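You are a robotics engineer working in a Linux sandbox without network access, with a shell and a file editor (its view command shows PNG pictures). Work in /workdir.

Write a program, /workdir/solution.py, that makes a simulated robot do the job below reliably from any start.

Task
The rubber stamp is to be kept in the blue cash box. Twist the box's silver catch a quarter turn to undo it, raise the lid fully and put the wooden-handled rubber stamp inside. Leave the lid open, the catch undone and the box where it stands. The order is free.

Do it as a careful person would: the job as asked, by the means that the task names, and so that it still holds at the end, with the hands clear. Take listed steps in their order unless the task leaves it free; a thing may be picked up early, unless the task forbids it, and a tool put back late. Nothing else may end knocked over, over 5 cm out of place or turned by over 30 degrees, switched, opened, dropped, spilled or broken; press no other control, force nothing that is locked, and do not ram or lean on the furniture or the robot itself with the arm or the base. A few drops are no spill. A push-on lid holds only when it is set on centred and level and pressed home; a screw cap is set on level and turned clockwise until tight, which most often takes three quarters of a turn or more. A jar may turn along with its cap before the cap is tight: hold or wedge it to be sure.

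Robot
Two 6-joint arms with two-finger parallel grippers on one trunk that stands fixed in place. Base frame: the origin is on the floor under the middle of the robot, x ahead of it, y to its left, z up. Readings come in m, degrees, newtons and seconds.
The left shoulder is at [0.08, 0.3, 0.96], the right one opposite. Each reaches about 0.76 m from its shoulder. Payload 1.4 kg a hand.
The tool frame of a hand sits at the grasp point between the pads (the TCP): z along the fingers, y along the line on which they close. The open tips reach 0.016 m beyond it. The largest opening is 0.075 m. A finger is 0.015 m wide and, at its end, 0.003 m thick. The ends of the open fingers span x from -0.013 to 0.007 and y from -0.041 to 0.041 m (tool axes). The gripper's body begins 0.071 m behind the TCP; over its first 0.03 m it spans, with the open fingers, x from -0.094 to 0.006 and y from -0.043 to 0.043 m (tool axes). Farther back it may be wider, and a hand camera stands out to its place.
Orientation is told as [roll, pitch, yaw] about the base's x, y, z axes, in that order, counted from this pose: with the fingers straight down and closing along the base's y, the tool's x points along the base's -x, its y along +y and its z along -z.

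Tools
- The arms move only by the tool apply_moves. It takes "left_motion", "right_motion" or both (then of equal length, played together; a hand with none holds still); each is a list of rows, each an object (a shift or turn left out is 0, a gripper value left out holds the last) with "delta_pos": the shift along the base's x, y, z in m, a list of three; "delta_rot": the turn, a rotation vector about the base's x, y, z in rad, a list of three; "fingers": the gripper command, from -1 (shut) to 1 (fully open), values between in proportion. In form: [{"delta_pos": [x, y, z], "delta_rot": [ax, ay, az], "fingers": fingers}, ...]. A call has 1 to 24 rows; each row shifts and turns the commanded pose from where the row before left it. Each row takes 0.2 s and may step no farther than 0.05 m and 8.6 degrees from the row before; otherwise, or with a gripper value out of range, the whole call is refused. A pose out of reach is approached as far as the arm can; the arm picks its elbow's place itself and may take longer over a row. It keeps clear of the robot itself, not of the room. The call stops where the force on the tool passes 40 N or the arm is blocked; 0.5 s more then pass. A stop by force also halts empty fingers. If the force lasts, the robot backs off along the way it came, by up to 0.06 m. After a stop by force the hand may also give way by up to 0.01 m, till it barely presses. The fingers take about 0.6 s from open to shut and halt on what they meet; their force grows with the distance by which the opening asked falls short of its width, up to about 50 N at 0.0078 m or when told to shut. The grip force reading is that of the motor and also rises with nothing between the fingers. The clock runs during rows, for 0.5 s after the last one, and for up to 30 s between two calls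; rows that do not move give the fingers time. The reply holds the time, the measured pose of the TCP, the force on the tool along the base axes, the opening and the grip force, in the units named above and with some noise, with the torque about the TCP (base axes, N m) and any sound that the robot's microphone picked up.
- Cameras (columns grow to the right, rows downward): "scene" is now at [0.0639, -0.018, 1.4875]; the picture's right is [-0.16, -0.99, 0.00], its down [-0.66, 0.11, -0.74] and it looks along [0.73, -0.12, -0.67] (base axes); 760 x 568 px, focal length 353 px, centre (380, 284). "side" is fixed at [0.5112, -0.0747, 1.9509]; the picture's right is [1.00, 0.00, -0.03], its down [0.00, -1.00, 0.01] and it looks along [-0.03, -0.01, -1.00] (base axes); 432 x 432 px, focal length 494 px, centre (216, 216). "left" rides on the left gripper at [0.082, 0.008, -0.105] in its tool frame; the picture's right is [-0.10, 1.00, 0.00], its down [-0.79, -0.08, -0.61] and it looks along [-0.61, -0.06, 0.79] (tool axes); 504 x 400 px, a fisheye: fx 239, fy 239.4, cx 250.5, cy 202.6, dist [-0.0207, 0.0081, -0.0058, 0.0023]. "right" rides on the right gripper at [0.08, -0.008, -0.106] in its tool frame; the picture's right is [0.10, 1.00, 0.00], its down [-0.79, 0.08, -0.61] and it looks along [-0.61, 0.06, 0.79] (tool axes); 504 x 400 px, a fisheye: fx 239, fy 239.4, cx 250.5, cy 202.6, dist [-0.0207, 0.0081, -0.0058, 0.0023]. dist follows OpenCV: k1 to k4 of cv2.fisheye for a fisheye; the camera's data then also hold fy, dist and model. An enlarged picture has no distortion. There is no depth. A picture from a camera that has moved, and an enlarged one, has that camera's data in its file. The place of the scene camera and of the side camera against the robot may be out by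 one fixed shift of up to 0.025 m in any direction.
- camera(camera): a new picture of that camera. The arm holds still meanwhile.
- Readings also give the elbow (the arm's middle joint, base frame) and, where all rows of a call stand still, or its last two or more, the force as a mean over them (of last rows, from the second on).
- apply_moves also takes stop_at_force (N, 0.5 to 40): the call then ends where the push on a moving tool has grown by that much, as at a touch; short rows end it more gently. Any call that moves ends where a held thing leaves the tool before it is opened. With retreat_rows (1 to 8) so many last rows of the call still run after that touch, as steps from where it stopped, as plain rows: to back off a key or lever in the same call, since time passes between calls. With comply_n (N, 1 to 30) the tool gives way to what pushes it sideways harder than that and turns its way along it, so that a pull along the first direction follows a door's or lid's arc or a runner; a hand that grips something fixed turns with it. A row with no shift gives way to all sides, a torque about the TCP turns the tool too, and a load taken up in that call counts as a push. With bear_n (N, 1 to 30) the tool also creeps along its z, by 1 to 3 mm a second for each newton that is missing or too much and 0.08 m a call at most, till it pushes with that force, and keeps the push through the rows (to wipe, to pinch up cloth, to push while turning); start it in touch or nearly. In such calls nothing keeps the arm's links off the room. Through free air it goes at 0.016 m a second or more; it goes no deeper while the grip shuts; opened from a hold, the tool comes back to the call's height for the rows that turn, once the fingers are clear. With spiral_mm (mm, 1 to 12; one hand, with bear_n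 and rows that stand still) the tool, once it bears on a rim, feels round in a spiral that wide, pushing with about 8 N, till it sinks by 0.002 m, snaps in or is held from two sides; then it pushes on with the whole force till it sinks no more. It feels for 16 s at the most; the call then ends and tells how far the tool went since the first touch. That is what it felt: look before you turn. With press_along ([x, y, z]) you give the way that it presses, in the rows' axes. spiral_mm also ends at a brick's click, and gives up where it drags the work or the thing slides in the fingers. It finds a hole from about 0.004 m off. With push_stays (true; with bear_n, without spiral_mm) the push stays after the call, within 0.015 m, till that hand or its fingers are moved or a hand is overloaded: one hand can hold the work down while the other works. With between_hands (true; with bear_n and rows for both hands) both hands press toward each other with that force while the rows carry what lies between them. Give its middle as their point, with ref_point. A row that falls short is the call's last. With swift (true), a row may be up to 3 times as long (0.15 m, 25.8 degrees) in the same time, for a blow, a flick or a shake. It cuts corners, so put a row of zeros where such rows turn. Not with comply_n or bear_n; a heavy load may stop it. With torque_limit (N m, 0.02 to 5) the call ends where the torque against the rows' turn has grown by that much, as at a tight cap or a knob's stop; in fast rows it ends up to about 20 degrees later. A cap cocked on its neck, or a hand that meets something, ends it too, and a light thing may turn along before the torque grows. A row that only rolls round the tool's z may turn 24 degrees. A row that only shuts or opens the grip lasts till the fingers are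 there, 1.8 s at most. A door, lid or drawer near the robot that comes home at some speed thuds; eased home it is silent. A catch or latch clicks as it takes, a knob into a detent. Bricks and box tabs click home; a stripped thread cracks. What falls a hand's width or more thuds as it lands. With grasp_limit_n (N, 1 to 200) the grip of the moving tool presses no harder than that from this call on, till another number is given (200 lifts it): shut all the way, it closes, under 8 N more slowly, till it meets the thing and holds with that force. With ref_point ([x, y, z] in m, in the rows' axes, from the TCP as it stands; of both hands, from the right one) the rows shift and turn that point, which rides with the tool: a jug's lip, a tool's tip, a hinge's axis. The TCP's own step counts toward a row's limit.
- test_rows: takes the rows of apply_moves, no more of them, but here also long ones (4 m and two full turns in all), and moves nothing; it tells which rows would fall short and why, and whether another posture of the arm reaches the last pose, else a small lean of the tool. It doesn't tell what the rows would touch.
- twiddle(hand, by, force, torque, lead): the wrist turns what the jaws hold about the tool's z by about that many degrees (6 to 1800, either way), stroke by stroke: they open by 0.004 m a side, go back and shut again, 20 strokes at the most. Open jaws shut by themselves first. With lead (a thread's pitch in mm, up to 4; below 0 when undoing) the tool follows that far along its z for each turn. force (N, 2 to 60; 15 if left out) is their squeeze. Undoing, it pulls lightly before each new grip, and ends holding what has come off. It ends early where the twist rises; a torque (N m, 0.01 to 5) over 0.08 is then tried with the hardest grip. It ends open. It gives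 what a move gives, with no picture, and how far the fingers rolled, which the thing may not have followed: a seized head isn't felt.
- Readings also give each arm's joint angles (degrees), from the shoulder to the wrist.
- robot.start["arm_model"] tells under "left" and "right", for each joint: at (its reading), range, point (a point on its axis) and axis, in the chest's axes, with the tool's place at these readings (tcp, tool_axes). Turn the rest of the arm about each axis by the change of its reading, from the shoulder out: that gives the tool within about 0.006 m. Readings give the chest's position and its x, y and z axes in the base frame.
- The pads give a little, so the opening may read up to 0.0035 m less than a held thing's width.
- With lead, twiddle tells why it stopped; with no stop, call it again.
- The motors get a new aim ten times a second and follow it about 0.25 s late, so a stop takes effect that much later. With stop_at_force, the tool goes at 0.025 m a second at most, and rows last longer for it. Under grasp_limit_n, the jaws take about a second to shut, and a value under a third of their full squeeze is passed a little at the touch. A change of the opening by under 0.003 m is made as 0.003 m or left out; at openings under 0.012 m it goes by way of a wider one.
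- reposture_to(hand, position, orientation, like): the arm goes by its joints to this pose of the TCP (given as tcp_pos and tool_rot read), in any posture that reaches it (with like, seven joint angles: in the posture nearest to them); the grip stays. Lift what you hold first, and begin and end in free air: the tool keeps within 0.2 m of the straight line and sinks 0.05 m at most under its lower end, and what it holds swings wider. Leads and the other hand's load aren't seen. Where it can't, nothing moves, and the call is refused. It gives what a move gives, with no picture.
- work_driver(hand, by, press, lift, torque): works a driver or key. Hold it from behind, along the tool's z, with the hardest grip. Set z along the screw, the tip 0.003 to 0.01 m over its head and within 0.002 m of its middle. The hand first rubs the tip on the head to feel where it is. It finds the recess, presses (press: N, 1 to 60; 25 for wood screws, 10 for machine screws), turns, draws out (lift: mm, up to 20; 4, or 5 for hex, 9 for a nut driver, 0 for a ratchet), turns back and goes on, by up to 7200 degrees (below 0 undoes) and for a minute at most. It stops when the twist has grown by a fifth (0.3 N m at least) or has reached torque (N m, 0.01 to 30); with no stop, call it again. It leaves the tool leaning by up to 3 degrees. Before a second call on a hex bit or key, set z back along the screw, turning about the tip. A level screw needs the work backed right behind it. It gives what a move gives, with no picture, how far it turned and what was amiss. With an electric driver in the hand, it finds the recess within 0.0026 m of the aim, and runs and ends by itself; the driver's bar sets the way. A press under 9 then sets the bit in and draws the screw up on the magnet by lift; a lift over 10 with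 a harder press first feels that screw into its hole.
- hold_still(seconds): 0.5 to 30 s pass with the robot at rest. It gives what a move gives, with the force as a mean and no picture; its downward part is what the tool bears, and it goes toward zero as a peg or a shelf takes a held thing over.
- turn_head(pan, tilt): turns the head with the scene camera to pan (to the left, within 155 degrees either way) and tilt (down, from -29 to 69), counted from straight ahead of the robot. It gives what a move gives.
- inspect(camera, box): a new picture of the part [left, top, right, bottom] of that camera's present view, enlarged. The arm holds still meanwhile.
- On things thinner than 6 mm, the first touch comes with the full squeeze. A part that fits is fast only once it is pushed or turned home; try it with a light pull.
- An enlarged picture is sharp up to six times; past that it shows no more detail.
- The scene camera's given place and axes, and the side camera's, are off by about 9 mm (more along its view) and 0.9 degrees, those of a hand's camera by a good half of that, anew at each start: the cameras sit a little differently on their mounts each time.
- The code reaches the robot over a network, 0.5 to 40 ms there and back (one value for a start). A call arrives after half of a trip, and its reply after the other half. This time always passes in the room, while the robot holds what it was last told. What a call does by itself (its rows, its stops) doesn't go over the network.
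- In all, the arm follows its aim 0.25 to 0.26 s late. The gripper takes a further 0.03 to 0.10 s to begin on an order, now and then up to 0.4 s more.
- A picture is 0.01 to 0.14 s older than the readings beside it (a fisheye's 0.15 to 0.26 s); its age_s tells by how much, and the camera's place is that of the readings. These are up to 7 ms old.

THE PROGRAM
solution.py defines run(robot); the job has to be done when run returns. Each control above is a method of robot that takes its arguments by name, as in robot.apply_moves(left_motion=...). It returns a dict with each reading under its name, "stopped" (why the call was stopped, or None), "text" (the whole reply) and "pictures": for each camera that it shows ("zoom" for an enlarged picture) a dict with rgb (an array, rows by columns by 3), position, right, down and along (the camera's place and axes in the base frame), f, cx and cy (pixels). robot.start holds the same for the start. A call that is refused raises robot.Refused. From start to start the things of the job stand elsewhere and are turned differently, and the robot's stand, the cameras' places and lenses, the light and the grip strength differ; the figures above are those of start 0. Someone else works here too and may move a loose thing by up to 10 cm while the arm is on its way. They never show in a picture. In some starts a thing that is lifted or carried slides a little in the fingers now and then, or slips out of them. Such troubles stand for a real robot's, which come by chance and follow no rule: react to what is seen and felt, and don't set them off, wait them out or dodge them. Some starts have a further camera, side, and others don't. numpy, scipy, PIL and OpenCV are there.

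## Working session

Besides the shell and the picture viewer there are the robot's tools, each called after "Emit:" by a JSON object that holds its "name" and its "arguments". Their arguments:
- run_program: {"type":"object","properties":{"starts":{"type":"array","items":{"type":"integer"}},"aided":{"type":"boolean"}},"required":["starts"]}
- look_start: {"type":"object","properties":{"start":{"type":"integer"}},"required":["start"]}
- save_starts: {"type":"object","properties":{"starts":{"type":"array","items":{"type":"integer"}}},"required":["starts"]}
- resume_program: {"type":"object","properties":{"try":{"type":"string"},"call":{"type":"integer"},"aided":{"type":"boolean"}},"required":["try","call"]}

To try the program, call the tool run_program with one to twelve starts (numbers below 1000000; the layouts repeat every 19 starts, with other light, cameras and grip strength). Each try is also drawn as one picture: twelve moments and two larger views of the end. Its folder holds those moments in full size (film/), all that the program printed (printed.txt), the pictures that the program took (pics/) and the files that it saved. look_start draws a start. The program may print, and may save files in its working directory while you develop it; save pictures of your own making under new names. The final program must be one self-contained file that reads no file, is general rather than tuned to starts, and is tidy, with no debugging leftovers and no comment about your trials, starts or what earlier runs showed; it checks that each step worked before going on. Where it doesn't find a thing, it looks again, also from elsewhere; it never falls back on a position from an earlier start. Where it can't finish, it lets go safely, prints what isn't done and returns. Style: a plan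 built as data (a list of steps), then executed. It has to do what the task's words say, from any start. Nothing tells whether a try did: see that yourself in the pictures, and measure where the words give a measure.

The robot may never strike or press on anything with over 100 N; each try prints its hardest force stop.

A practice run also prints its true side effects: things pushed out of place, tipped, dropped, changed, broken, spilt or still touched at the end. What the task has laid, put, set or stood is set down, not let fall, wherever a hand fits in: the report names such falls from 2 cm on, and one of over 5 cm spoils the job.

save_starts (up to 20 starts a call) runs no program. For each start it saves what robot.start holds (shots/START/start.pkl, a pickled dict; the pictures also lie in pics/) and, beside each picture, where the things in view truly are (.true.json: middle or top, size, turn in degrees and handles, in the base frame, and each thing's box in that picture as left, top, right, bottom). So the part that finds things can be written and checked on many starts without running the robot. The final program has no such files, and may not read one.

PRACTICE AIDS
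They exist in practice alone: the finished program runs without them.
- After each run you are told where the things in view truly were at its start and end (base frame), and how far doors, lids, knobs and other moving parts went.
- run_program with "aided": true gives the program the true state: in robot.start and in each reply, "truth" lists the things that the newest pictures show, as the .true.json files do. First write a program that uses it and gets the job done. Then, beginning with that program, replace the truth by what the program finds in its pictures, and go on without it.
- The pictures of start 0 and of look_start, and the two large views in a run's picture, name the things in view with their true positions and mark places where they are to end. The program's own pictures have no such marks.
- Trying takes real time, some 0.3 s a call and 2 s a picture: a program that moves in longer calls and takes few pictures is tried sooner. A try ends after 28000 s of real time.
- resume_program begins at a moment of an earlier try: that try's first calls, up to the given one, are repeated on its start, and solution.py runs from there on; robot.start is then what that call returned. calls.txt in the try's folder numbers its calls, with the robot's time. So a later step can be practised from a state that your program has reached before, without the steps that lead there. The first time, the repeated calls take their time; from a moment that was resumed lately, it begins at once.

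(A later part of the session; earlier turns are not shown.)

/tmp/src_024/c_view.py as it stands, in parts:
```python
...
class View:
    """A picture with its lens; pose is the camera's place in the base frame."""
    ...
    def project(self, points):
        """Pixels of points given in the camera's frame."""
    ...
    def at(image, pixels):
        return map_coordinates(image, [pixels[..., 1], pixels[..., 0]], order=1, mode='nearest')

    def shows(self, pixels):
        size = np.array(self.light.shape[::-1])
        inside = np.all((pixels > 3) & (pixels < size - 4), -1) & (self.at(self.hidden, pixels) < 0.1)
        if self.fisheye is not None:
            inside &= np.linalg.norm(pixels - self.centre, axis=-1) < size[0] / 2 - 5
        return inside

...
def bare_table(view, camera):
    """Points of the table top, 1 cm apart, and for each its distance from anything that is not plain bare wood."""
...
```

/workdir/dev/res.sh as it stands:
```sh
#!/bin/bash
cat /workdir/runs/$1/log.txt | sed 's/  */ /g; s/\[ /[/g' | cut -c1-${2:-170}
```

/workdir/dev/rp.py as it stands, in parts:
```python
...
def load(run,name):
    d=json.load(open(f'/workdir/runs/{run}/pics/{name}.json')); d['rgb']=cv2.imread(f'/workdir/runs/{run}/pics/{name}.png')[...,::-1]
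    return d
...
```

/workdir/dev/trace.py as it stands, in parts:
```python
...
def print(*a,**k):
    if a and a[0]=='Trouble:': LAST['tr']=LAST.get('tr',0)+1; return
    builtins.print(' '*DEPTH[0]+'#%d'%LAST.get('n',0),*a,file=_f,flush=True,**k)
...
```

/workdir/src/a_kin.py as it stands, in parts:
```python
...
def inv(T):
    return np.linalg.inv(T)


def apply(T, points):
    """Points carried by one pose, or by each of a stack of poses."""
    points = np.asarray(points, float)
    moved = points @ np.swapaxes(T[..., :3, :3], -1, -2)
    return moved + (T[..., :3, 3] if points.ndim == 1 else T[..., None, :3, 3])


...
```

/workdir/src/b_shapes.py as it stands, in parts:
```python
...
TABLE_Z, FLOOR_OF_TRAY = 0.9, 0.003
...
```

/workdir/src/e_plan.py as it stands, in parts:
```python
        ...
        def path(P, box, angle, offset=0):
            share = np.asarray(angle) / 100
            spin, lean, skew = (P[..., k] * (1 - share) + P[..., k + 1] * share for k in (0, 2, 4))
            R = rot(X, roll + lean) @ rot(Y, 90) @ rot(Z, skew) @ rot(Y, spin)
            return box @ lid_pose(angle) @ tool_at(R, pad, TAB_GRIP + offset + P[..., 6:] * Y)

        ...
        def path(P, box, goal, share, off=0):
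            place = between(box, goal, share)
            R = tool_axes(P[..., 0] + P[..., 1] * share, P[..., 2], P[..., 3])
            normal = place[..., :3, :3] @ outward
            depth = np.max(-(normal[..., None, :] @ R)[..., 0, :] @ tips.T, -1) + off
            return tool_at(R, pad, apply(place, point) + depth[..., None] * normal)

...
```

```bash
cd /workdir; sed -n 22,30p runs/028_start10/calls.txt; ls runs/028_start10/pics | head -30; cat dev/rp.py; cat dev/lib.py; sed -n 1,110p src/c_view.py
```

```text
22 22.8 s hold_still
23 22.8 s camera
24 23.0 s inspect
25 24.8 s inspect
26 32.3 s inspect
27 34.0 s apply_moves
28 38.0 s apply_moves
29 39.0 s hold_still
30 39.1 s camera
000_left.json
000_left.png
000_right.json
000_right.png
000_scene.json
000_scene.png
000_side.json
000_side.png
006_zoom.json
006_zoom.png
010_zoom.json
010_zoom.png
016_scene.json
016_scene.png
017_zoom.json
017_zoom.png
018_zoom.json
018_zoom.png
021_left.json
021_left.png
026_right.json
026_right.png
027_zoom.json
027_zoom.png
028_zoom.json
028_zoom.png
029_zoom.json
029_zoom.png
035_right.json
035_right.png
from lib import *
import os
def load(run,name):
    d=json.load(open(f'/workdir/runs/{run}/pics/{name}.json')); d['rgb']=cv2.imread(f'/workdir/runs/{run}/pics/{name}.png')[...,::-1]
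    return d
def overlay(im,view,M,lid,col):
    E=box_edges(M,lid); p,t,f,o=placed_edges(M,E); k=(f.min(0)<0)&(p[:,2]>0.01)
    for q,out in zip(view.project(p[k]),f.max(0)[k]>-.02): cv2.circle(im,tuple(np.clip(q,-999,999).round().astype(int).tolist()),1 if out else 0,col,-1)
class Fake:
    def __init__(s,run,n): s.run=run; s.start=dict(pickle.load(open(f'/workdir/shots/{n%19}/start.pkl','rb'))); s.pic=None
    def camera(s,camera): return {'pictures':{camera:s.pic}}
    def inspect(s,camera,box): return {'pictures':{'zoom':s.pic}}
def setup(run,n):
    r=Fake(run,n); job=Job(r)
    for a,f in zip(job.arms,sorted(glob.glob(f'/workdir/runs/{run}/pics/*zoom.png'))):
        a.lens=View(load(run,'000_'+a.hand)); r.pic=load(run,os.path.basename(f)[:-4]); a.calibrate(); assert a.calibrated
    return r,job
def show(r,arm,name,opening):
    r.pic=load(r.run,name); T=View(r.pic).pose@arm.given_eye; arm.q=ik(arm.nominal,T); arm.opening=opening
import glob,json,pickle,sys
for f in sorted(glob.glob('/workdir/src/[a-y]_*.py')): exec(open(f).read())
np.set_printoptions(precision=2,suppress=True,linewidth=200)
def layout(s):
    T={}
    for f in glob.glob(f'/workdir/shots/{s}/pics/*.true.json'):
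        for t in json.load(open(f))['things']: T[t['name']]=t
    b=T['cash box']; c=T['cash box catch']; l=T['cash box lid']; st=T['rubber stamp']
    d=np.array(l['pivot'])-c['pivot']
    return pose(rot(Z,np.degrees(np.arctan2(d[1],d[0]))),b['centre'][:2]+[0.9]), pose(rot(Z,st['yaw']),st['centre'][:2]+[0.9])
ARMS=[type('A',(),dict(hand=h,shoulder=SHOULDER[h],error=np.zeros(6)))() for h in SHOULDER]

# ---------------------------------------------------------------- pictures

def blur(image, pixels):
    return cv2.GaussianBlur(image, (0, 0), pixels)


class View:
    """A picture with its lens; pose is the camera's place in the base frame."""

    def __init__(self, picture):
        self.rgb = blur(picture['rgb'].astype(np.float32), 0.7)
        u, _, vt = np.linalg.svd(np.stack([picture['right'], picture['down'], picture['along']], 1))
        self.pose = pose(u @ vt, picture['position'])
        self.focal = np.array([picture['f'], picture.get('fy', picture['f'])])
        self.centre = np.array([picture['cx'], picture['cy']]) - 0.5
        self.fisheye = np.r_[picture['dist'][::-1], 1] if picture.get('model') == 'fisheye' else None
        self.blue = 2 * np.log((self.rgb[..., 2] + 6) / (self.rgb[..., 1] + 6))
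        self.red = np.log((self.rgb[..., 0] + 4) / (self.rgb[..., 1] + 4))
        self.light = np.log(self.rgb.mean(2) + 8)
        self.hidden = np.zeros(self.light.shape, np.float32)

    def project(self, points):
        """Pixels of points given in the camera's frame."""
        if self.fisheye is None:
            scale = 1 / np.maximum(points[..., 2], MM)
        else:
            r = np.hypot(points[..., 0], points[..., 1]) + 1e-9
            angle = np.arctan2(r, points[..., 2])
            scale = angle * np.polyval(self.fisheye, angle ** 2) / r
        return self.centre + self.focal * points[..., :2] * scale[..., None]

    def rays(self, pixels):
        """Unit rays in the camera's frame."""
        m = (np.asarray(pixels, float) - self.centre) / self.focal
        r = np.linalg.norm(m, axis=-1, keepdims=True) + 1e-9
        angle = np.arctan(r)
        for _ in range(0 if self.fisheye is None else 6):
            angle = r / np.polyval(self.fisheye, angle ** 2)
        return np.concatenate([m / r * np.sin(angle), np.cos(angle)], -1)

    @staticmethod
    def at(image, pixels):
        return map_coordinates(image, [pixels[..., 1], pixels[..., 0]], order=1, mode='nearest')

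    def shows(self, pixels):
        size = np.array(self.light.shape[::-1])
        inside = np.all((pixels > 3) & (pixels < size - 4), -1) & (self.at(self.hidden, pixels) < 0.1)
        if self.fisheye is not None:
            inside &= np.linalg.norm(pixels - self.centre, axis=-1) < size[0] / 2 - 5
        return inside

    def leeway(self):
        """A function that tells how many pixels points in the camera's frame lie inside the usable picture."""
        pad = 300
        usable = np.pad(self.shows(np.indices(self.light.shape)[::-1].transpose(1, 2, 0)), pad).astype(np.uint8)
        depth = cv2.distanceTransform(usable, cv2.DIST_L2, 3) - cv2.distanceTransform(1 - usable, cv2.DIST_L2, 3)
        return lambda points: self.at(depth, pad + self.project(unit(points) + np.maximum(-unit(points), 0) * Z))

    def frame(self, points, grow=0.55):
        """The part of the picture to enlarge for points in the camera's frame."""
        pixels, size = self.project(points), np.array(self.light.shape[::-1])
        half = np.clip(np.max(np.ptp(pixels, axis=0) / size) * grow + 0.01, 0.08, 0.5) * size
        middle = np.clip((pixels.min(0) + pixels.max(0)) / 2, half, size - half)
        return np.r_[middle - half, middle + half]

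    def hull(self, points, scale=1):
        return cv2.convexHull(np.round(np.clip(self.project(points) * scale, -4000, 4000)).astype(np.int32))

    def hide(self, points, grow):
        """Marks what lies behind a convex body (points in the camera's frame) as unseen."""
        points = points[points[:, 2] > 0.01]
        if len(points) > 2:
            hull = self.hull(points)
            cv2.fillConvexPoly(self.hidden, hull, 1)
            cv2.polylines(self.hidden, [hull], True, 1, 2 * grow)

    def hide_before(self, point, obstacles):
        """Hides those obstacles that may stand between the camera and a point, all in the camera's frame."""
        for frame, (low, high) in obstacles:
            both = apply(inv(frame), [point, np.zeros(3)])
            if not np.any((both < low).all(0) | (both > high).all(0)):
                self.hide(apply(frame, surface(np.array([low, high]), 0.03)), 2)


def take_picture(robot, camera, zoom=None):
    if zoom is None:
        return View(robot.camera(camera=camera)['pictures'][camera])
    return View(robot.inspect(camera=camera, box=[int(v) for v in zoom])['pictures']['zoom'])


def cuboid_edges(cuboid, step=0.005, margin=0.004):
    """Points along the twelve edges, each with its tangent and the normals of the two faces there."""
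    rows, axes = [], np.eye(3)
    for a, i, j in ((0, 1, 2), (1, 2, 0), (2, 0, 1)):
        for t in np.arange(cuboid[0, a] + margin, cuboid[1, a] - 0.75 * margin, step):
            for u, v in itertools.product((0, 1), repeat=2):
                point = t * axes[a] + cuboid[u, i] * axes[i] + cuboid[v, j] * axes[j]
                rows.append([point, axes[a], (2 * u - 1) * axes[i], (2 * v - 1) * axes[j]])
    return np.array(rows)


def placed_edges(M, edges):
    """For edges at poses M in a camera's frame: points, tangents, how their two faces look away, and outward directions."""
    points = apply(M, edges[:, 0])
    tangent, first, second = (edges[:, k] @ np.swapaxes(M[..., :3, :3], -1, -2) for k in (1, 2, 3))
    return points, tangent, np.stack([dot(first, unit(points)), dot(second, unit(points))]), first + second


def box_edges(M, lid):
```

```bash
cd /workdir; cat src/b_shapes.py
```

```text
# ---------------------------------------------------------------- shapes

def block(*bounds):
    """An upright cuboid as its low and high corner, from x, y and z bounds in mm."""
    return np.reshape(bounds, (3, 2)).T * MM


def distance(points, cuboid):
    """Signed distance from points to a cuboid."""
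    x, y, z = (np.abs(points[..., k] - middle) - half
               for k, (middle, half) in enumerate(zip(cuboid.mean(0), np.ptp(cuboid, axis=0) / 2)))
    outside = np.sqrt(np.maximum(x, 0) ** 2 + np.maximum(y, 0) ** 2 + np.maximum(z, 0) ** 2)
    return outside + np.minimum(np.maximum(np.maximum(x, y), z), 0)


def corners(cuboid):
    return np.array(list(itertools.product(*cuboid.T)))


def surface(cuboid, step):
    axes = [np.linspace(a, b, int((b - a) / step) + 2) for a, b in cuboid.T]
    grid = np.stack(np.meshgrid(*axes, indexing='ij'), -1).reshape(-1, 3)
    return grid[((grid == cuboid[0]) | (grid == cuboid[1])).any(1)]


# The box's frame lies under its middle; the catch is on its -x face and the hinge on its +x face.
TABLE_Z, FLOOR_OF_TRAY = 0.9, 0.003
SHUT_BOX, TRAY, LID = block(-85, 85, -125, 125, 0, 80), block(-85, 85, -125, 125, 0, 55), block(-85, 85, -125, 125, 55, 80)
TAB, PIN = block(-100, -85, -95, -41, 59, 65), block(-97, -85, -2.5, 2.5, 58, 63)
WING, WING_SWEEP = block(-112, -93, -2.5, 2.5, 16, 42), block(-112, -85, -13, 13, 16, 42)
HOOK, HOOK_NOSE = block(-92.5, -89.5, 7, 13, 38, 70), block(-92.5, -89.5, -5, 13, 64.5, 70)
HOOK_SWEEP = block(-92.5, -85, -8, 43, 16, 72)
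HINGE_BARS = [block(85, 90, -93, -50, 52, 58), block(85, 90, 50, 93, 52, 58)]
HINGE, CATCH_PIVOT = np.array([87, 0, 55]) * MM, np.array([-91, 0, 29]) * MM
LID_OPEN, CATCH_UNDONE = 105, 90


def lid_pose(angle):
    return turn_about(HINGE, rot(Y, angle))


def catch_pose(angle):
    return turn_about(CATCH_PIVOT, rot(-X, angle))


def box_parts(box, lid):
    return [(box, TRAY), (box, WING_SWEEP), (box @ lid_pose(lid), LID), (box @ lid_pose(lid), TAB)]


def hollow_box(box, lid=LID_OPEN):
    walls = [block(-85, -81, -125, 125, 0, 55), block(81, 85, -125, 125, 0, 55),
             block(-85, 85, -125, -121, 0, 55), block(-85, 85, 121, 125, 0, 55)]
    return [(box, wall) for wall in walls] + box_parts(box, lid)[1:]


# The stamp's frame lies under its block. It rests upright, on a long side or on an end.
STAMP_BLOCK, STAMP_NECK, STAMP_HANDLE = block(-31, 31, -16, 16, 0, 19), block(-6, 6, -6, 6, 19, 44), block(-15, 15, -15, 15, 19, 78)
KNOB, KNOB_RADIUS = 0.063 * Z, 0.015
STAMP_POINTS = np.vstack([surface(STAMP_BLOCK, 0.016), KNOB + KNOB_RADIUS * np.vstack([np.eye(3), -np.eye(3)])])
RESTS = [pose(), pose(rot(X, 91), [0, 0.03, 0.016]), pose(rot(Y, 110), [-0.02, 0, 0.0355])]

FULL_OPENING, TIP_Z = 0.075, 0.016


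def finger_outline():
    """Points on the finger that lies on the +y side of the shut gripper, closer together towards its tip."""
    points = []
    for z in (16, 14, 12, 9, 6, 2, -3, -8, -14, -21, -28, -36, -45, -54, -64):
        back = np.interp(-z, [-16, 0, 14, 34, 46, 53], [-7, -20, -34, -55, -75, -97])
        front, thick = np.interp(-z, [-16, 64], [6, 8]), np.interp(-z, [-16, 0, 10, 52], [3, 5, 7.5, 22])
        points += itertools.product(np.linspace(back, front, 6 if z > -5 else 8), (0, thick), [z])
    return np.array(points) * MM


FINGER = finger_outline()
GRIPPER_BODY = surface(block(-100, 8, -43, 43, -90, -64), 0.018)
HAND_BALLS = np.array([(84, 0, -109, 24), (50, 0, -107, 11), (25, 0, -107, 11), (-85, 0, -98, 18),
                       (-44, 0, -105, 33), (-44, 0, -135, 33), (-44, 0, -166, 36)]) * MM


def finger_points(opening):
    one = FINGER + opening / 2 * Y
    return np.vstack([one, one * [1, -1, 1]])


def arm_balls(arm, q, opening, stride=1):
    """Centres and radii of balls that fill the arm and the hand."""
    tool, (_, elbow, wrist, knuckle), axes = chain(arm, q)
    points = np.vstack([finger_points(opening), GRIPPER_BODY])[::stride]
    links = [elbow + t * (wrist - elbow) for t in np.linspace(0, 1, 7)]
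    links += [(wrist + knuckle) / 2, knuckle + 0.03 * axes[..., 2], knuckle + 0.065 * axes[..., 2]]
    centres = np.concatenate([apply(tool, np.vstack([points, HAND_BALLS[:, :3]])), np.stack(links, -2)], -2)
    return centres, np.r_[np.zeros(len(points)), HAND_BALLS[:, 3], 0.06, 0.06, np.full(8, 0.042)]


# Bounds that enclose the robot's trunk and neck, the sideboard and the things along its back;
# for the room, also the flat things on the sideboard's left half and the side wall.
TABLE = [(pose(), block(*bounds)) for bounds in ((-300, 175, -410, 410, 0, 865), (-100, 100, -80, 80, 0, 1600),
                                                 (400, 1100, -1000, 1000, 0, 900), (875, 1100, -1000, 1000, 0, 1200))]
ROOM = TABLE + [(pose(), block(640, 900, 70, 520, 0, 917)), (pose(), block(-500, 1100, -1000, -610, 0, 2000))]


def arm_bounds(arm, q):
    """Cuboids that enclose an arm and its hand."""
    tool, joints, _ = chain(arm, q)
    plane = pose(rot(Z, q[0]), arm.shoulder)
    joints = apply(inv(plane), joints)
    return [(tool, block(-100, 110, -60, 60, -240, 16)), (plane, np.array([joints.min(0) - 0.06, joints.max(0) + 0.06]))]


def nearest(points, obstacles, radii=0):
    """The least distance (mm) from each set of points to the obstacles, each a pose and a cuboid."""
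    points, least = points.astype(np.float32), np.inf
    for frame, cuboid in obstacles:
        local = apply(inv(frame).astype(np.float32), points)
        least = np.minimum(least, (distance(local, cuboid.astype(np.float32)) - np.float32(radii)).min(-1))
    return least / MM


def in_sight(eyes, points, obstacles):
    """For each eye and each point, whether the line between them misses the obstacles."""
    clear = np.ones((len(eyes), len(points)), bool)
    for frame, cuboid in obstacles:
        start, end = apply(inv(frame), eyes)[:, None], apply(inv(frame), points)
        crossings = (cuboid[:, None, None] - start) / (end - start + 1e-12)
        enter, leave = crossings.min(0).max(-1), crossings.max(0).min(-1)
        clear &= (enter > leave) | (enter > 0.995) | (leave < 0)
    return clear


def clearance(arm, q, opening, obstacles, stride=1):
    centres, radii = arm_balls(arm, q, opening, stride)
    return nearest(centres, obstacles, radii)
```

```bash
cd /workdir/dev; cat > t6.py <<'EOF'
from rp import *
def rect(pic):
    v=View(pic); x,y=np.meshgrid(np.arange(0.30,0.9,0.002),np.arange(-0.55,0.5,0.002),indexing='ij')
    pts=np.stack([x,y,0*x+TABLE_Z],-1); px=v.project(apply(inv(v.pose),pts))
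    im=np.stack([v.at(v.rgb[...,k],px) for k in range(3)],-1)
    s,f=bare_table(v,v.pose); m=(f.reshape(54,-1)>0.038)
    im=im.clip(0,255).astype(np.uint8).copy()
    for p in s[f>0.038]: cv2.circle(im,(int((p[1]+.55)/.002),int((p[0]-.3)/.002)),0,(0,255,0),-1)
    return im[::-1,::-1]
ims=[rect(load('028_start10','029_zoom')),rect(load('028_start13','017_zoom')),rect(load('028_start42','017_zoom')),rect(load('028_start38','017_zoom'))]
for s in (12,3):
    ims.append(rect(pickle.load(open(f'/workdir/shots/{s}/start.pkl','rb'))['pictures']['scene']))
cv2.imwrite('/workdir/view/a.png',np.vstack([np.hstack(ims[k:k+2]) for k in (0,2,4)])[...,::-1])
EOF
python3 t6.py
```

```text
(no output)
```

View /workdir/view/a.png

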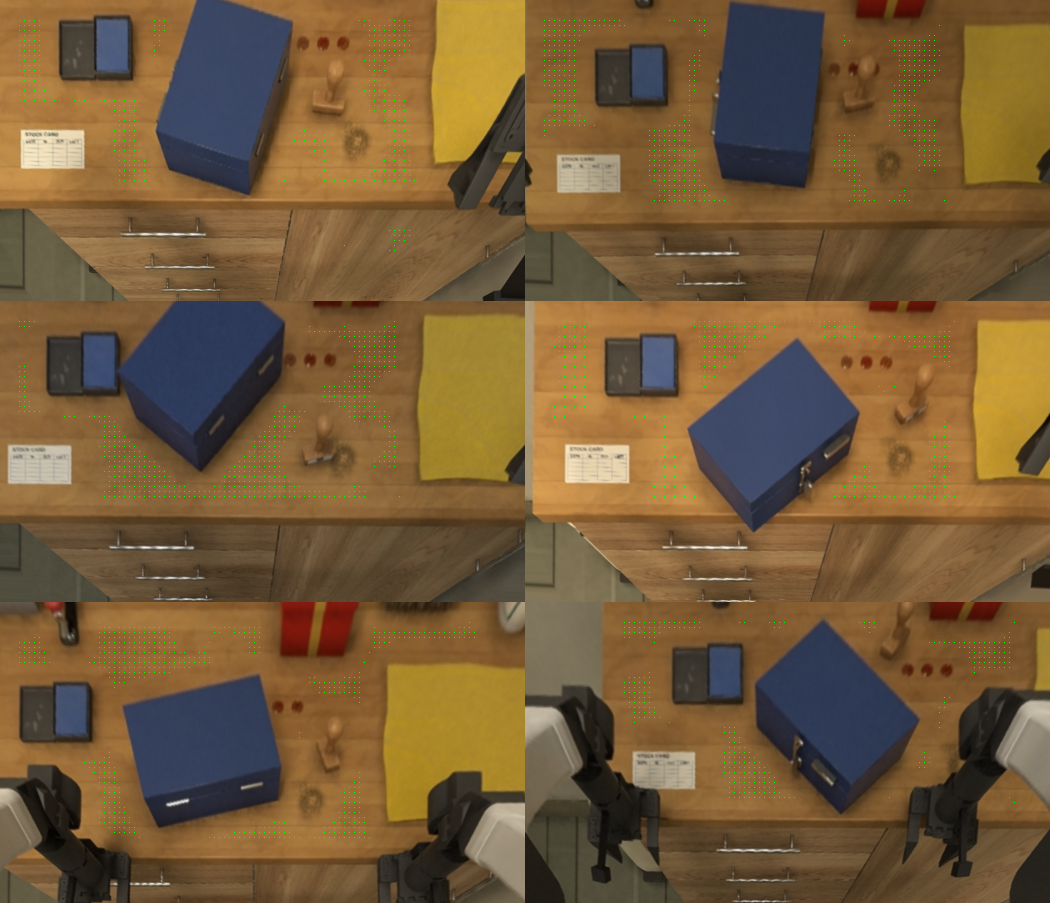

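```bash
cd /workdir; for s in 42 38 13; do echo == $s; ./dev/res.sh 028_start$s 135 | grep -E "False|!|creep|swivel|STOP|TEXT|lead|press|make_room|END"; done; grep -rh "STOPPED" runs/0*/log.txt | sed 's/.*STOPPED//' | sort | uniq -c | sort -rn | head
```

```text
== 42
 #44 lead l 52 mm 9 deg [-3.2 -1.0 1.1 1.9 -6.0 -0.2]
 #45 lead l 51 mm 9 deg [-3.2 -1.0 1.0 0.7 -6.2 -0.3]
 #45 lead r 46 mm 9 deg [1.5 -1.3 -0.1 -5.5 4.4 0.3]
 #50 swivel T[c0 l-0 box [0.689, 0.07] -111 st [0.591, -0.117, 0.939] t0] 89s
 #50 make_room the catch 7.5 left 75 92s
 #69 press [-110.0 -0.9 42.2] off [-0.1 -0.6 -1.0] c3 l-0 [0.689, 0.07]
 #70 lead l 55 mm 7 deg [-0.2 2.6 1.6 3.6 1.0 0.9]
 #70 press [-110.0 -0.9 42.2] off [-0.0 -0.1 -1.8] c6 l-0 [0.689, 0.07]
 #71 lead l 64 mm 9 deg [-0.4 3.4 0.9 5.2 1.3 1.1]
 #71 press [-110.0 2.1 42.2] off [0.0 1.3 -2.5] c23 l-0 [0.689, 0.07]
 #72 lead l 61 mm 9 deg [-0.2 2.6 1.5 5.4 0.8 1.2]
 #72 press [-110.0 6.1 42.2] off [0.1 4.9 -7.0] c58 l-0 [0.689, 0.07]
 #73 lead l 54 mm 8 deg [-0.0 2.2 1.6 4.6 0.4 1.1]
 #73 press [-110.0 10.1 42.2] off [-0.2 4.2 -13.5] c90 l-0 [0.689, 0.07]
 #74 lead l 51 mm 7 deg [0.1 2.1 1.7 3.9 -0.2 0.8]
 #74 press [-110.0 12.5 31.5] off [-1.6 1.5 -2.4] c90 l-0 [0.689, 0.07]
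 #98 lead r 46 mm 9 deg [1.8 0.6 -1.7 -6.3 3.3 1.0]
 #105 swivel T[c90 l-0 box [0.703, 0.106] -126 st [0.591, -0.117, 0.939] t0] 80s
 #105 make_room the lid 9.4 left 27 
 #125 press [-84.6 -75.6 111.5] off [1.6 0.4 4.7] c90 l18 [0.704, 0.107]
 #126 press [-54.9 -75.6 166.8] off [3.1 -0.1 2.2] c90 l37 [0.704, 0.106]
 #127 press [-18.6 -75.6 201.5] off [6.2 -0.7 0.5] c90 l53 [0.703, 0.104]
 #128 press [25.9 -75.6 225.0] off [8.6 0.4 -0.9] c90 l69 [0.702, 0.102]
 #129 press [75.1 -75.6 235.2] off [8.4 1.4 -0.8] c90 l85 [0.702, 0.102]
 #130 press [125.2 -75.6 231.5] off [6.2 1.8 -1.5] c90 l101 [0.701, 0.103]
 #155 lead l 53 mm 9 deg [-3.4 0.3 1.5 1.3 -5.5 -0.4]
#161 swivel T[c90 l105 box [0.708, 0.103] -127 st [0.591, -0.117, 0.939] t0] 77s
 #161 make_room the stamp 14.0 right 60 
 #205 creep off [-0.6 -0.5 3.2] q3 42
 #221 creep off [0.0 -0.3 -7.5] q3 54
#229 END T[c90 l105 box [0.708, 0.103] -127 st [0.662, 0.124, 0.943] t0] 577s cpu 71s
== 38
 #26 make_room the catch 12.5 right 0 
 #41 press [-110.0 -2.0 42.0] off [-1.1 -0.0 -0.5] c-0 l-0 [0.578, -0.013]
 #42 press [-110.0 -2.0 42.0] off [-0.7 1.6 -2.1] c-0 l-0 [0.578, -0.013]
 #43 press [-110.0 1.0 42.0] off [0.0 1.0 -1.1] c0 l-0 [0.578, -0.013]
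 #44 press [-110.0 5.0 42.0] off [0.4 3.2 -1.0] c24 l-0 [0.578, -0.013]
 #45 press [-110.0 9.0 42.0] off [-0.2 10.4 -8.1] c81 l-0 [0.578, -0.013]
 #46 press [-110.0 12.5 31.5] off [-9.9 -2.3 -18.9] c90 l-0 [0.578, -0.013]
 #51 make_room the catch 12.5 right 0 
 #59 see_box r False 0.66 tip [-136.7 0.2 79.8] moved [-0.1 0.1 -0.0]
 #67 press [-110.0 6.0 40.6] off [-0.7 -0.2 -1.2] c42 l-0 [0.578, -0.013]
 #68 press [-110.0 6.0 40.6] off [-0.4 0.8 -2.8] c42 l-0 [0.578, -0.013]
 #69 press [-110.0 9.0 40.6] off [-0.5 5.3 -7.6] c76 l-0 [0.578, -0.013]
 #70 press [-110.0 13.0 40.6] off [-1.3 5.5 -7.8] c81 l-0 [0.578, -0.013]
 #71 press [-110.0 12.5 31.5] off [-4.4 -1.6 -2.8] c90 l-0 [0.578, -0.013]
 #76 make_room the lid 5.1 right 75 
 #80 see_box r False 0.63 tip [-172.9 -147.5 114.6] moved [0.0 0.0 -0.0]
#80 raise_lid ! the box is not where it was seen
 #82 make_room the lid 5.5 right 75 
 #100 press [-84.6 -68.0 111.5] off [-2.8 -0.4 -6.0] c90 l13 [0.578, -0.013]
 #101 press [-54.9 -68.0 166.8] off [-3.8 -1.4 -2.7] c90 l34 [0.578, -0.013]
 #102 press [-18.6 -68.0 201.5] off [-2.5 -1.6 1.0] c90 l51 [0.578, -0.013]
 #103 press [25.9 -68.0 225.0] off [-1.7 -1.8 2.9] c90 l67 [0.578, -0.013]
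 #104 press [75.1 -68.0 235.2] off [-1.6 -2.0 3.6] c90 l84 [0.578, -0.013]
 #105 press [125.2 -68.0 231.5] off [-1.7 -2.4 4.4] c90 l100 [0.578, -0.013]
 #133 creep off [-0.1 -1.3 -4.1] q3 54
 #138 creep off [-1.9 -0.0 -2.6] q3 70
#146 END T[c90 l105 box [0.578, -0.012] 40 st [0.58, -0.01, 0.943] t0] 294s cpu 26s
== 13
 #35 make_room the stamp 13.9 right 60 
 #58 creep off [-1.0 -1.3 -2.8] q3 99
 #68 make_room the catch 9.2 left 75 
 #86 press [-110.0 -2.0 42.0] off [-0.2 -0.7 1.5] c0 l-0 [0.671, 0.021]
 #87 lead l 50 mm 7 deg [-0.1 3.0 1.6 2.5 3.3 1.2]
 #87 press [-110.0 -2.0 42.0] off [5.5 -6.3 -4.3] c0 l-0 [0.671, 0.021]
 #88 lead l 50 mm 7 deg [0.2 3.0 1.2 2.8 4.1 1.6]
 #88 press [-110.0 1.0 42.0] off [2.5 -3.4 -1.7] c0 l-0 [0.671, 0.021]
 #89 lead l 49 mm 7 deg [0.0 2.9 1.2 3.2 2.6 1.4]
 #89 press [-110.0 5.0 42.0] off [0.5 1.7 -3.7] c46 l-0 [0.671, 0.021]
 #90 press [-110.0 9.0 42.0] off [-2.9 1.8 -10.3] c90 l-0 [0.671, 0.021]
 #91 press [-110.0 13.0 42.0] off [-1.7 1.5 -9.9] c90 l-0 [0.671, 0.021]
 #92 lead l 47 mm 8 deg [-0.1 2.1 2.0 4.4 1.5 1.4]
 #92 press [-110.0 12.5 31.5] off [0.7 2.0 0.5] c90 l-0 [0.671, 0.021]
 #97 make_room the lid 9.2 left 27 
 #114 press [-84.6 -73.9 111.5] off [0.6 0.6 2.9] c90 l17 [0.671, 0.021]
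 #115 press [-54.9 -73.9 166.8] off [2.9 0.4 1.6] c90 l36 [0.672, 0.019]
 #116 press [-18.6 -73.9 201.5] off [4.2 0.3 0.2] c90 l52 [0.671, 0.018]
 #117 press [25.9 -73.9 225.0] off [1.9 0.7 -0.3] c90 l68 [0.671, 0.018]
 #118 press [75.1 -73.9 235.2] off [1.7 1.2 0.6] c90 l84 [0.671, 0.018]
 #119 press [125.2 -73.9 231.5] off [1.6 2.0 1.2] c90 l100 [0.671, 0.018]
 #148 creep off [-1.8 0.0 -2.8] q3 32
 #153 creep off [-0.8 -1.2 -6.0] q3 56
#161 END T[c90 l105 box [0.671, 0.018] -96 st [0.63, 0.02, 0.943] t0] 374s cpu 26s
      4  stopped in row 2 (left hand): the arm was blocked (hand on something outside); the commanded pose is now the measured one
      2  stopped in row 2 (left hand): the arm was blocked (hand on something o
      1  stopped in row 4 (left hand): the arm was blocked (hand on something outside); the commanded pose is now the measured one
      1  stopped in row 3 (left hand): the arm was blocked (hand on something o
      1  stopped in row 23 (right hand): the arm was blocked (hand on something
      1  stopped in row 22 (right hand): the arm was blocked (hand on something
      1  stopped in row 18 (left hand): the arm was blocked; the commanded pose
      1  stopped in row 15 (left hand): the held thing left the tool; the comma
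      1  stopped in row 11 (right hand): the held thing left the tool; the comm
      1  stopped in row 1 (right hand): the arm was blocked (hand on something outside); the commanded pose is now the measured one
```

```bash
cd /workdir/dev; cat > t7.py <<'EOF'
from rp import *
def edge(v,cam):
    x,y=np.meshgrid(np.arange(0.36,0.62,0.002),np.arange(-0.45,0.3,0.004),indexing='ij')
    px=v.project(apply(inv(cam),np.stack([x,y,0*x+TABLE_Z],-1)))
    out=[]
    for im in (v.light,v.red,v.blue):
        r=np.where(v.shows(px),v.at(im,px),np.nan)
        out.append(np.nanmedian(r[6:]-r[:-6],1))
    return x[3:-3,0],out
E={12:.43,10:.53}
def rep(tag,s,pic):
    v=View(pic); x,(l,r,b)=edge(v,v.pose); k=np.nanargmax(l); o=np.abs(x-x[k])>0.014
    print(tag,s,'true %.2f'%E.get(s%19,.48),'light %.3f at %.3f, next %.3f at %.3f'%(l[k],x[k],np.nanmax(l[o]),x[o][np.nanargmax(l[o])]),'| last over .08 %.3f'%x[np.flatnonzero(l>0.08)[-1]] if (l>.08).any() else None, 'far max %.3f'%np.nanmax(l[x>E.get(s%19,.48)+.03]))
for s in range(19): rep('start',s,pickle.load(open(f'/workdir/shots/{s}/start.pkl','rb'))['pictures']['scene'])
for d in sorted(glob.glob('/workdir/runs/02[2-8]_*')):
    run=os.path.basename(d); f=sorted(glob.glob(d+'/pics/*_scene.png'))
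    if len(f)>1:
        n=int(os.path.basename(f[1])[:3])
        if os.path.exists(d+'/pics/%03d_zoom.png'%(n+1)): rep(run[:3],int(run.split('start')[1]),load(run,'%03d_zoom'%(n+1)))
EOF
python3 t7.py 2>&1 | grep -v Warn
```

```text
start 0 true 0.48 light 0.271 at 0.448, next 0.071 at 0.406 | last over .08 0.456 far max 0.027
start 1 true 0.48 light 0.414 at 0.452, next 0.061 at 0.472 | last over .08 0.458 far max 0.028
start 2 true 0.48 light 0.374 at 0.448, next 0.061 at 0.402 | last over .08 0.454 far max 0.054
start 3 true 0.48 light 0.343 at 0.464, next 0.117 at 0.366 | last over .08 0.470 far max 0.026
start 4 true 0.48 light 0.451 at 0.486, next 0.088 at 0.374 | last over .08 0.492 far max 0.050
start 5 true 0.48 light 0.108 at 0.372, next 0.073 at 0.476 | last over .08 0.378 far max 0.016
start 6 true 0.48 light 0.403 at 0.460, next 0.088 at 0.368 | last over .08 0.468 far max 0.030
start 7 true 0.48 light 0.403 at 0.476, next 0.074 at 0.374 | last over .08 0.482 far max 0.024
start 8 true 0.48 light 0.074 at 0.366, next 0.033 at 0.508 None far max 0.030
start 9 true 0.48 light 0.210 at 0.460, next 0.075 at 0.412 | last over .08 0.464 far max 0.023
start 10 true 0.53 light 0.358 at 0.496, next 0.062 at 0.450 | last over .08 0.504 far max 0.044
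start 11 true 0.48 light 0.092 at 0.366, next 0.067 at 0.422 | last over .08 0.368 far max 0.044
start 12 true 0.43 light 0.405 at 0.386, next 0.057 at 0.410 | last over .08 0.394 far max 0.023
start 13 true 0.48 light 0.301 at 0.456, next 0.070 at 0.410 | last over .08 0.462 far max 0.042
start 14 true 0.48 light 0.174 at 0.478, next 0.077 at 0.370 | last over .08 0.482 far max 0.037
start 15 true 0.48 light 0.332 at 0.468, next 0.103 at 0.370 | last over .08 0.474 far max 0.032
start 16 true 0.48 light 0.329 at 0.458, next 0.081 at 0.366 | last over .08 0.466 far max 0.053
start 17 true 0.48 light 0.296 at 0.466, next 0.058 at 0.418 | last over .08 0.474 far max 0.046
start 18 true 0.48 light 0.354 at 0.484, next 0.087 at 0.434 | last over .08 0.490 far max 0.040
024 38 true 0.48 light 0.336 at 0.470, next 0.080 at 0.370 | last over .08 0.476 far max 0.023
024 40 true 0.48 light 0.383 at 0.462, next 0.093 at 0.368 | last over .08 0.468 far max 0.044
024 42 true 0.48 light 0.425 at 0.468, next 0.092 at 0.368 | last over .08 0.474 far max 0.021
024 46 true 0.48 light 0.208 at 0.444, next 0.086 at 0.400 | last over .08 0.448 far max 0.011
026 26 true 0.48 light 0.395 at 0.472, next 0.098 at 0.370 | last over .08 0.478 far max 0.026
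026 43 true 0.48 light 0.380 at 0.468, next 0.088 at 0.370 | last over .08 0.476 far max 0.038
026 46 true 0.48 light 0.209 at 0.444, next 0.086 at 0.400 | last over .08 0.448 far max 0.011
026 48 true 0.53 light 0.317 at 0.546, next 0.082 at 0.398 | last over .08 0.552 far max 0.054
028 10 true 0.53 light 0.355 at 0.496, next 0.058 at 0.522 | last over .08 0.504 far max 0.054
028 13 true 0.48 light 0.320 at 0.454, next 0.072 at 0.410 | last over .08 0.462 far max 0.034
028 38 true 0.48 light 0.336 at 0.470, next 0.076 at 0.368 | last over .08 0.476 far max 0.025
028 42 true 0.48 light 0.425 at 0.468, next 0.090 at 0.368 | last over .08 0.474 far max 0.026
```

```bash
cd /workdir/dev; cat > t7.py <<'EOF'
from rp import *
def edge(v,cam):
    x,y=np.meshgrid(np.arange(0.34,0.62,0.002),np.arange(-0.45,0.3,0.004),indexing='ij')
    px=v.project(apply(inv(cam),np.stack([x,y,0*x+TABLE_Z],-1)))
    out=[]
    for im in (v.light,v.red,v.blue/2):
        r=np.where(v.shows(px),v.at(im,px),np.nan)
        out.append(np.nanmedian(r[6:]-r[:-6],1))
    return x[3:-3,0],np.array(out)
E={12:.43,10:.53}
ims=[]
def rep(tag,s,pic):
    v=View(pic); x,o=edge(v,v.pose); l=np.linalg.norm(o,axis=0); k=np.nanargmax(l); far=x>E.get(s%19,.48)+.03
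    print(tag,s,'true %.2f'%E.get(s%19,.48),'max %.3f at %.3f'%(l[k],x[k]),o[:,k],'far max %.3f'%np.nanmax(l[far]))
    if s in (5,8,11,14) and tag=='start':
        x,y=np.meshgrid(np.arange(0.30,0.62,0.002),np.arange(-0.55,0.5,0.002),indexing='ij')
        px=v.project(apply(inv(v.pose),np.stack([x,y,0*x+TABLE_Z],-1))); ims.append(np.stack([v.at(v.rgb[...,k],px) for k in (2,1,0)],-1)[::-1,::-1])
for s in range(19): rep('start',s,pickle.load(open(f'/workdir/shots/{s}/start.pkl','rb'))['pictures']['scene'])
cv2.imwrite('/workdir/view/a.png',np.vstack([np.hstack(ims[k:k+2]) for k in (0,2)]))
EOF
python3 t7.py 2>&1 | grep -v Warn
```

```text
[ WARN:0@0.590] global loadsave.cpp:1063 imwrite_ Unsupported depth image for selected encoder is fallbacked to CV_8U.
start 0 true 0.48 max 0.280 at 0.448 [ 0.27 -0.02  0.07] far max 0.030
start 1 true 0.48 max 0.426 at 0.452 [ 0.41 -0.04  0.09] far max 0.053
start 2 true 0.48 max 0.392 at 0.448 [ 0.37 -0.02  0.11] far max 0.059
start 3 true 0.48 max 0.350 at 0.464 [ 0.34 -0.01  0.07] far max 0.044
start 4 true 0.48 max 0.463 at 0.486 [ 0.45 -0.03  0.1 ] far max 0.052
start 5 true 0.48 max 0.201 at 0.460 [-0.13  0.05 -0.14] far max 0.016
start 6 true 0.48 max 0.410 at 0.462 [ 0.4  -0.03  0.07] far max 0.033
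start 7 true 0.48 max 0.412 at 0.476 [ 0.4  -0.03  0.08] far max 0.033
start 8 true 0.48 max 0.194 at 0.460 [-0.17  0.03 -0.08] far max 0.030
start 9 true 0.48 max 0.221 at 0.462 [ 0.21 -0.02  0.06] far max 0.024
start 10 true 0.53 max 0.368 at 0.496 [ 0.36 -0.03  0.08] far max 0.052
start 11 true 0.48 max 0.268 at 0.458 [-0.2   0.06 -0.16] far max 0.044
start 12 true 0.43 max 0.408 at 0.386 [ 0.41 -0.01  0.05] far max 0.034
start 13 true 0.48 max 0.312 at 0.456 [ 0.3  -0.02  0.08] far max 0.050
start 14 true 0.48 max 0.239 at 0.462 [-0.18  0.06 -0.14] far max 0.038
start 15 true 0.48 max 0.340 at 0.468 [ 0.33 -0.02  0.07] far max 0.046
start 16 true 0.48 max 0.336 at 0.458 [ 0.33 -0.03  0.06] far max 0.088
start 17 true 0.48 max 0.306 at 0.466 [ 0.3  -0.02  0.07] far max 0.049
start 18 true 0.48 max 0.364 at 0.484 [ 0.35 -0.02  0.08] far max 0.041
```

View /workdir/view/a.png

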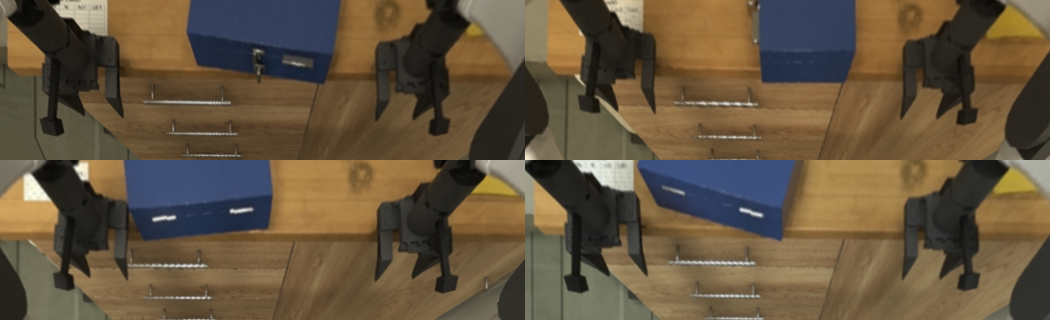

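```bash
cd /workdir/dev; grep -n "ROOM\|TABLE\b" ../src/*.py | cut -c1-170; sed -n 110,234p ../src/c_view.py
```

```text
../src/b_shapes.py:99:TABLE = [(pose(), block(*bounds)) for bounds in ((-300, 175, -410, 410, 0, 865), (-100, 100, -80, 80, 0, 1600),
../src/b_shapes.py:101:ROOM = TABLE + [(pose(), block(640, 900, 70, 520, 0, 917)), (pose(), block(-500, 1100, -1000, -610, 0, 2000))]
../src/e_plan.py:9:FEASIBLE, COMFORTABLE = 3.5, 6
../src/e_plan.py:184:        if merit(max(pairs, key=merit)) > COMFORTABLE:
../src/f_job.py:35:    def around(self, stamp=True, room=ROOM):
../src/f_job.py:39:    def obstacles(self, arm, room=ROOM):
../src/f_job.py:43:    def go(self, arm, goal, room=ROOM):
../src/f_job.py:194:            if score > FEASIBLE and turn == 0 or score > COMFORTABLE and slides_both_ways(self.arms, start, place, self.around(stamp)):
../src/f_job.py:343:        if not self.box_is_back() and plan_lid(self.arms, self.home, self.around()).score > COMFORTABLE:
../src/f_job.py:523:        self.go(arm, ik(arm, backed_off(plan.path(self.knob))), TABLE)
../src/f_job.py:547:        arm.travel(route(arm, arm.q, goal, arm.opening, self.obstacles(arm, room=TABLE), apply(self.held, STAMP_POINTS)))
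../src/f_job.py:573:        return best_of(plan_pick(arm, self.stamp, TABLE + box_parts(box, lid)) for arm in self.arms)
../src/f_job.py:577:        plans = [plan_drop(arm, box, height, TABLE, lean) for arm in arms]
../src/f_job.py:578:        return [plan for plan in plans if plan.score > COMFORTABLE]
../src/f_job.py:596:        knobs, free, later = knobs[chosen], free[chosen], TABLE + box_parts(self.home, LID_OPEN)
../src/f_job.py:597:        give, yaws = reach_knobs(pick.arm, knobs, pick.pad, TABLE + box_parts(self.box, self.lid))
../src/f_job.py:619:        freely, later = work(ROOM), self.best_pick(self.home, LID_OPEN)
../src/f_job.py:620:        in_the_way = any(plan.score < min(free.score - 1.5, COMFORTABLE) for plan, free in zip(work(self.around()), freely))
../src/f_job.py:623:            freely += plan_swivel(self.arms, place, self.home, 0, ROOM) if turned else []
../src/f_job.py:634:        around, pick = TABLE + box_parts(self.box, self.lid), self.best_pick(self.box, self.lid)
../src/f_job.py:637:        ways = [way for way in ways if way[0].score > COMFORTABLE]
def box_edges(M, lid):
    """The edges of the box, at pose M in the camera's frame, without those that overlap its other half in the picture."""
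    if lid == 0:
        return cuboid_edges(SHUT_BOX)
    turn = lid_pose(lid)
    tray, top = cuboid_edges(TRAY), cuboid_edges(LID) @ turn[:3, :3].T
    top[:, 0] += turn[:3, 3]
    kept = []
    for edges, other in ((tray, (turn, LID)), (top, (pose(), TRAY))):
        eye, grown = inv(M)[:3, 3], (other[0], other[1] + [[-0.008], [0.008]])
        kept.append(edges[in_sight(eye[None], eye + 9 * (edges[:, 0] - eye), [grown])[0]])
    return np.vstack(kept)


def edge_candidates(view, M, edges, reach):
    """Looks across each visible model edge for the outline or a crease of a blue body."""
    points, tangent, facing, outward = placed_edges(M, edges)
    pixels = view.project(points)
    use = (facing.min(0) < 0) & view.shows(pixels) & (unit(points)[:, 2] > 0.3)
    points, pixels, outline = points[use], pixels[use], facing.max(0)[use] > -0.02
    along = unit(view.project(points + MM * tangent[use]) - pixels)
    normal = along[:, ::-1] * [1, -1]
    normal *= np.sign(dot(normal, view.project(points + MM * outward[use]) - pixels))[:, None]
    steps = np.arange(-reach - 4, reach + 4.1, 0.5)
    grid = pixels[:, None] + steps[:, None] * normal[:, None]
    blue, light = (np.mean([view.at(image, grid + k * along[:, None]) for k in (-1.5, 0, 1.5)], 0)
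                   for image in (view.blue, view.light))
    slope = 6 * np.hypot(gaussian_filter1d(light, 1.2, order=1), 0.4 * gaussian_filter1d(blue, 1.2, order=1))
    before, after = np.roll(slope, 1, 1), np.roll(slope, -1, 1)
    inner, outer = (np.roll(gaussian_filter1d(blue, 2), k, 1) for k in (6, -6))
    as_outline = ramp(inner - outer, 0.15, 0.6) * ramp(inner, -0.9, -0.4) * ramp(-outer, -0.1, 0.35)
    as_crease = 0.6 * ramp(np.minimum(inner, outer), -0.7, -0.3) * ramp(np.maximum(inner, outer), -0.1, 0.2)
    weight = ramp(slope, 0.06, 0.3) * np.where(outline[:, None], as_outline, as_crease)
    weight *= (slope >= np.maximum(before, after)) & view.shows(grid) & (np.abs(steps) <= reach)
    offset = steps + np.clip(0.25 * (before - after) / np.minimum(before - 2 * slope + after, -1e-6), -0.5, 0.5)
    best = np.argsort(-weight, axis=1)[:, :4]
    return edges[use, 0], pixels, normal, np.take_along_axis(offset, best, 1), np.take_along_axis(weight, best, 1), outline


def fit_edges(view, place, spread, edges):
    """Fits x so that the edges, put into the camera's frame by place(x), lie on the picture's.

    spread is how far x may be from zero. Returns x, its covariance and the share of the outline that was found.
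    """
    x, random = np.zeros(len(spread)), np.random.default_rng(0)
    for reach, widths, tries in ((50, (16, 11, 8, 5, 3), 40), (16, (6, 4, 3, 2, 1.5), 13),
                                 (5, (2, 1.2, 0.8), 1), (3, (0.8, 0.6, 0.6), 1)):
        points, pixels, normal, offset, weight, outline = edge_candidates(view, place(x), edges, reach)
        if outline.sum() < 20:
            return x, np.diag(spread ** 2), 0
        J = np.stack([np.sum((view.project(apply(place(x + 1e-5 * e), points)) - pixels) * normal, 1) / 1e-5
                      for e in np.eye(len(x))], 1)
        moves = random.normal(size=(tries, len(x))) * spread * reach / 70
        moves[0] = 0
        for width in np.repeat(widths, 3):
            gap = offset - (moves @ J.T)[..., None]
            vote = weight * np.exp(-0.5 * (gap / width) ** 2)
            total = vote.sum(2)
            trust = total / (total + 0.1) / (3 * width) ** 2
            pull = trust * (vote * gap).sum(2) / (total + 1e-9)
            stiffness = (trust[:, None] * J.T) @ J + np.diag(spread ** -2)
            moves += np.linalg.solve(stiffness, (pull @ J - (x + moves) / spread ** 2)[..., None])[..., 0]
        best = np.argmax(vote.max(2).sum(1) - np.sum(((x + moves) / spread) ** 2, 1))
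        x = x + moves[best]
    return x, np.linalg.inv(stiffness[best]), np.mean(total[best, outline] > 0.1)


def blue_cover(view):
    """A score for how well a box, at a pose in the camera's frame and with its lid at an angle, covers the picture's blue."""
    votes = cv2.resize((ramp(view.blue, -0.25, 0.15) - 0.5) * (1 - view.hidden), None, None, 1 / 3, 1 / 3, cv2.INTER_AREA)

    def score(M, lid):
        mask = np.zeros(votes.shape, np.uint8)
        for frame, cuboid in ((M, TRAY), (M @ lid_pose(lid), LID)):
            cv2.fillConvexPoly(mask, view.hull(apply(frame, corners(cuboid)), 1 / 3), 1)
        return votes[mask > 0].sum()

    return score


def spine(part):
    """Points along the middle of a long cuboid."""
    size = np.ptp(part, axis=0)
    return part.mean(0) + np.linspace(-0.4, 0.4, 9)[:, None] * size * (size == size.max())


def silver_votes(view, M):
    """How well the silver parts of the shut box, at pose M in the camera's frame, show where they should."""
    points = np.array([[spine(part) + shift for shift in 2 * MM * np.array([0 * Z, Z, -Z, Y, -Y])]
                       for part in (TAB, WING, HOOK, *HINGE_BARS)])
    flat, eye = points.reshape(-1, 3), inv(M)[None, :3, 3]
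    pixels = view.project(apply(M, flat))
    seen = in_sight(eye, flat, [(pose(), SHUT_BOX + [[-1.5 * MM], [1.5 * MM]])])[0] & view.shows(pixels)
    on_box = ~in_sight(eye, 2 * flat - eye, [(pose(), SHUT_BOX + [[3 * MM], [-3 * MM]])])[0]
    blue = view.at(view.blue, pixels)
    votes = seen * (ramp(-blue, -0.25, 0) * np.maximum(ramp(blue, -0.95, -0.7), on_box) - 0.45)
    return votes.reshape(points.shape[:3]).sum(2).max(1).sum()


def edge_map(width, *images):
    """The edges of blurred images, each as a vector at twice the angle of its slope, so that their sign plays no part."""
    slopes = sum(np.square(cv2.Sobel(image, -1, 1, 0) + 1j * cv2.Sobel(image, -1, 0, 1)) * (width / 8) ** 2 for image in images)
    strongest = cv2.dilate(np.abs(slopes), np.ones((2 * int(2 * width) + 1,) * 2))
    edges = slopes / (0.018 ** 2 + 0.5 * np.abs(slopes) + 0.5 * strongest)
    return np.dstack([edges.real, edges.imag]).astype(np.float32)


def catch_angle(view, M):
    """How far the catch of the box at pose M in the camera's frame is turned, by its edges; None if they are not there."""
    mm = view.focal[0] * MM / np.linalg.norm(apply(M, CATCH_PIVOT))
    width, angles = max(0.45 * mm, 0.8), np.arange(-10, 101, 2.5)
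    edges = blur(edge_map(width, blur(view.light, width), 0.5 * blur(view.blue, 1.3 * width)), 0.4 * mm)
    poses, shifts = M @ catch_pose(angles), np.array(list(itertools.product(np.linspace(-3, 3, 9), repeat=2)))
    scores = -0.005 * dot(shifts, shifts)[:, None]
    for part in (WING, HOOK, HOOK_NOSE):
        points, tangent, facing, _ = placed_edges(poses, cuboid_edges(part, 0.002, 0.002))
        pixels = view.project(points)
        u, v = np.moveaxis(unit(view.project(points + MM * tangent) - pixels), -1, 0)
        pixels = pixels + mm * shifts[:, None, None]
        match = view.at(edges[..., 0], pixels) * (v * v - u * u) - view.at(edges[..., 1], pixels) * 2 * u * v
        weight = (facing.min(0) < 0) * np.where(facing.max(0) > 0, 1, 0.5)
        scores = scores + np.sum(match * weight * view.shows(pixels), 2) / weight.sum(1) / 3
    return angles[np.argmax(scores.max(0))] if scores.max() > 0.2 else None
```

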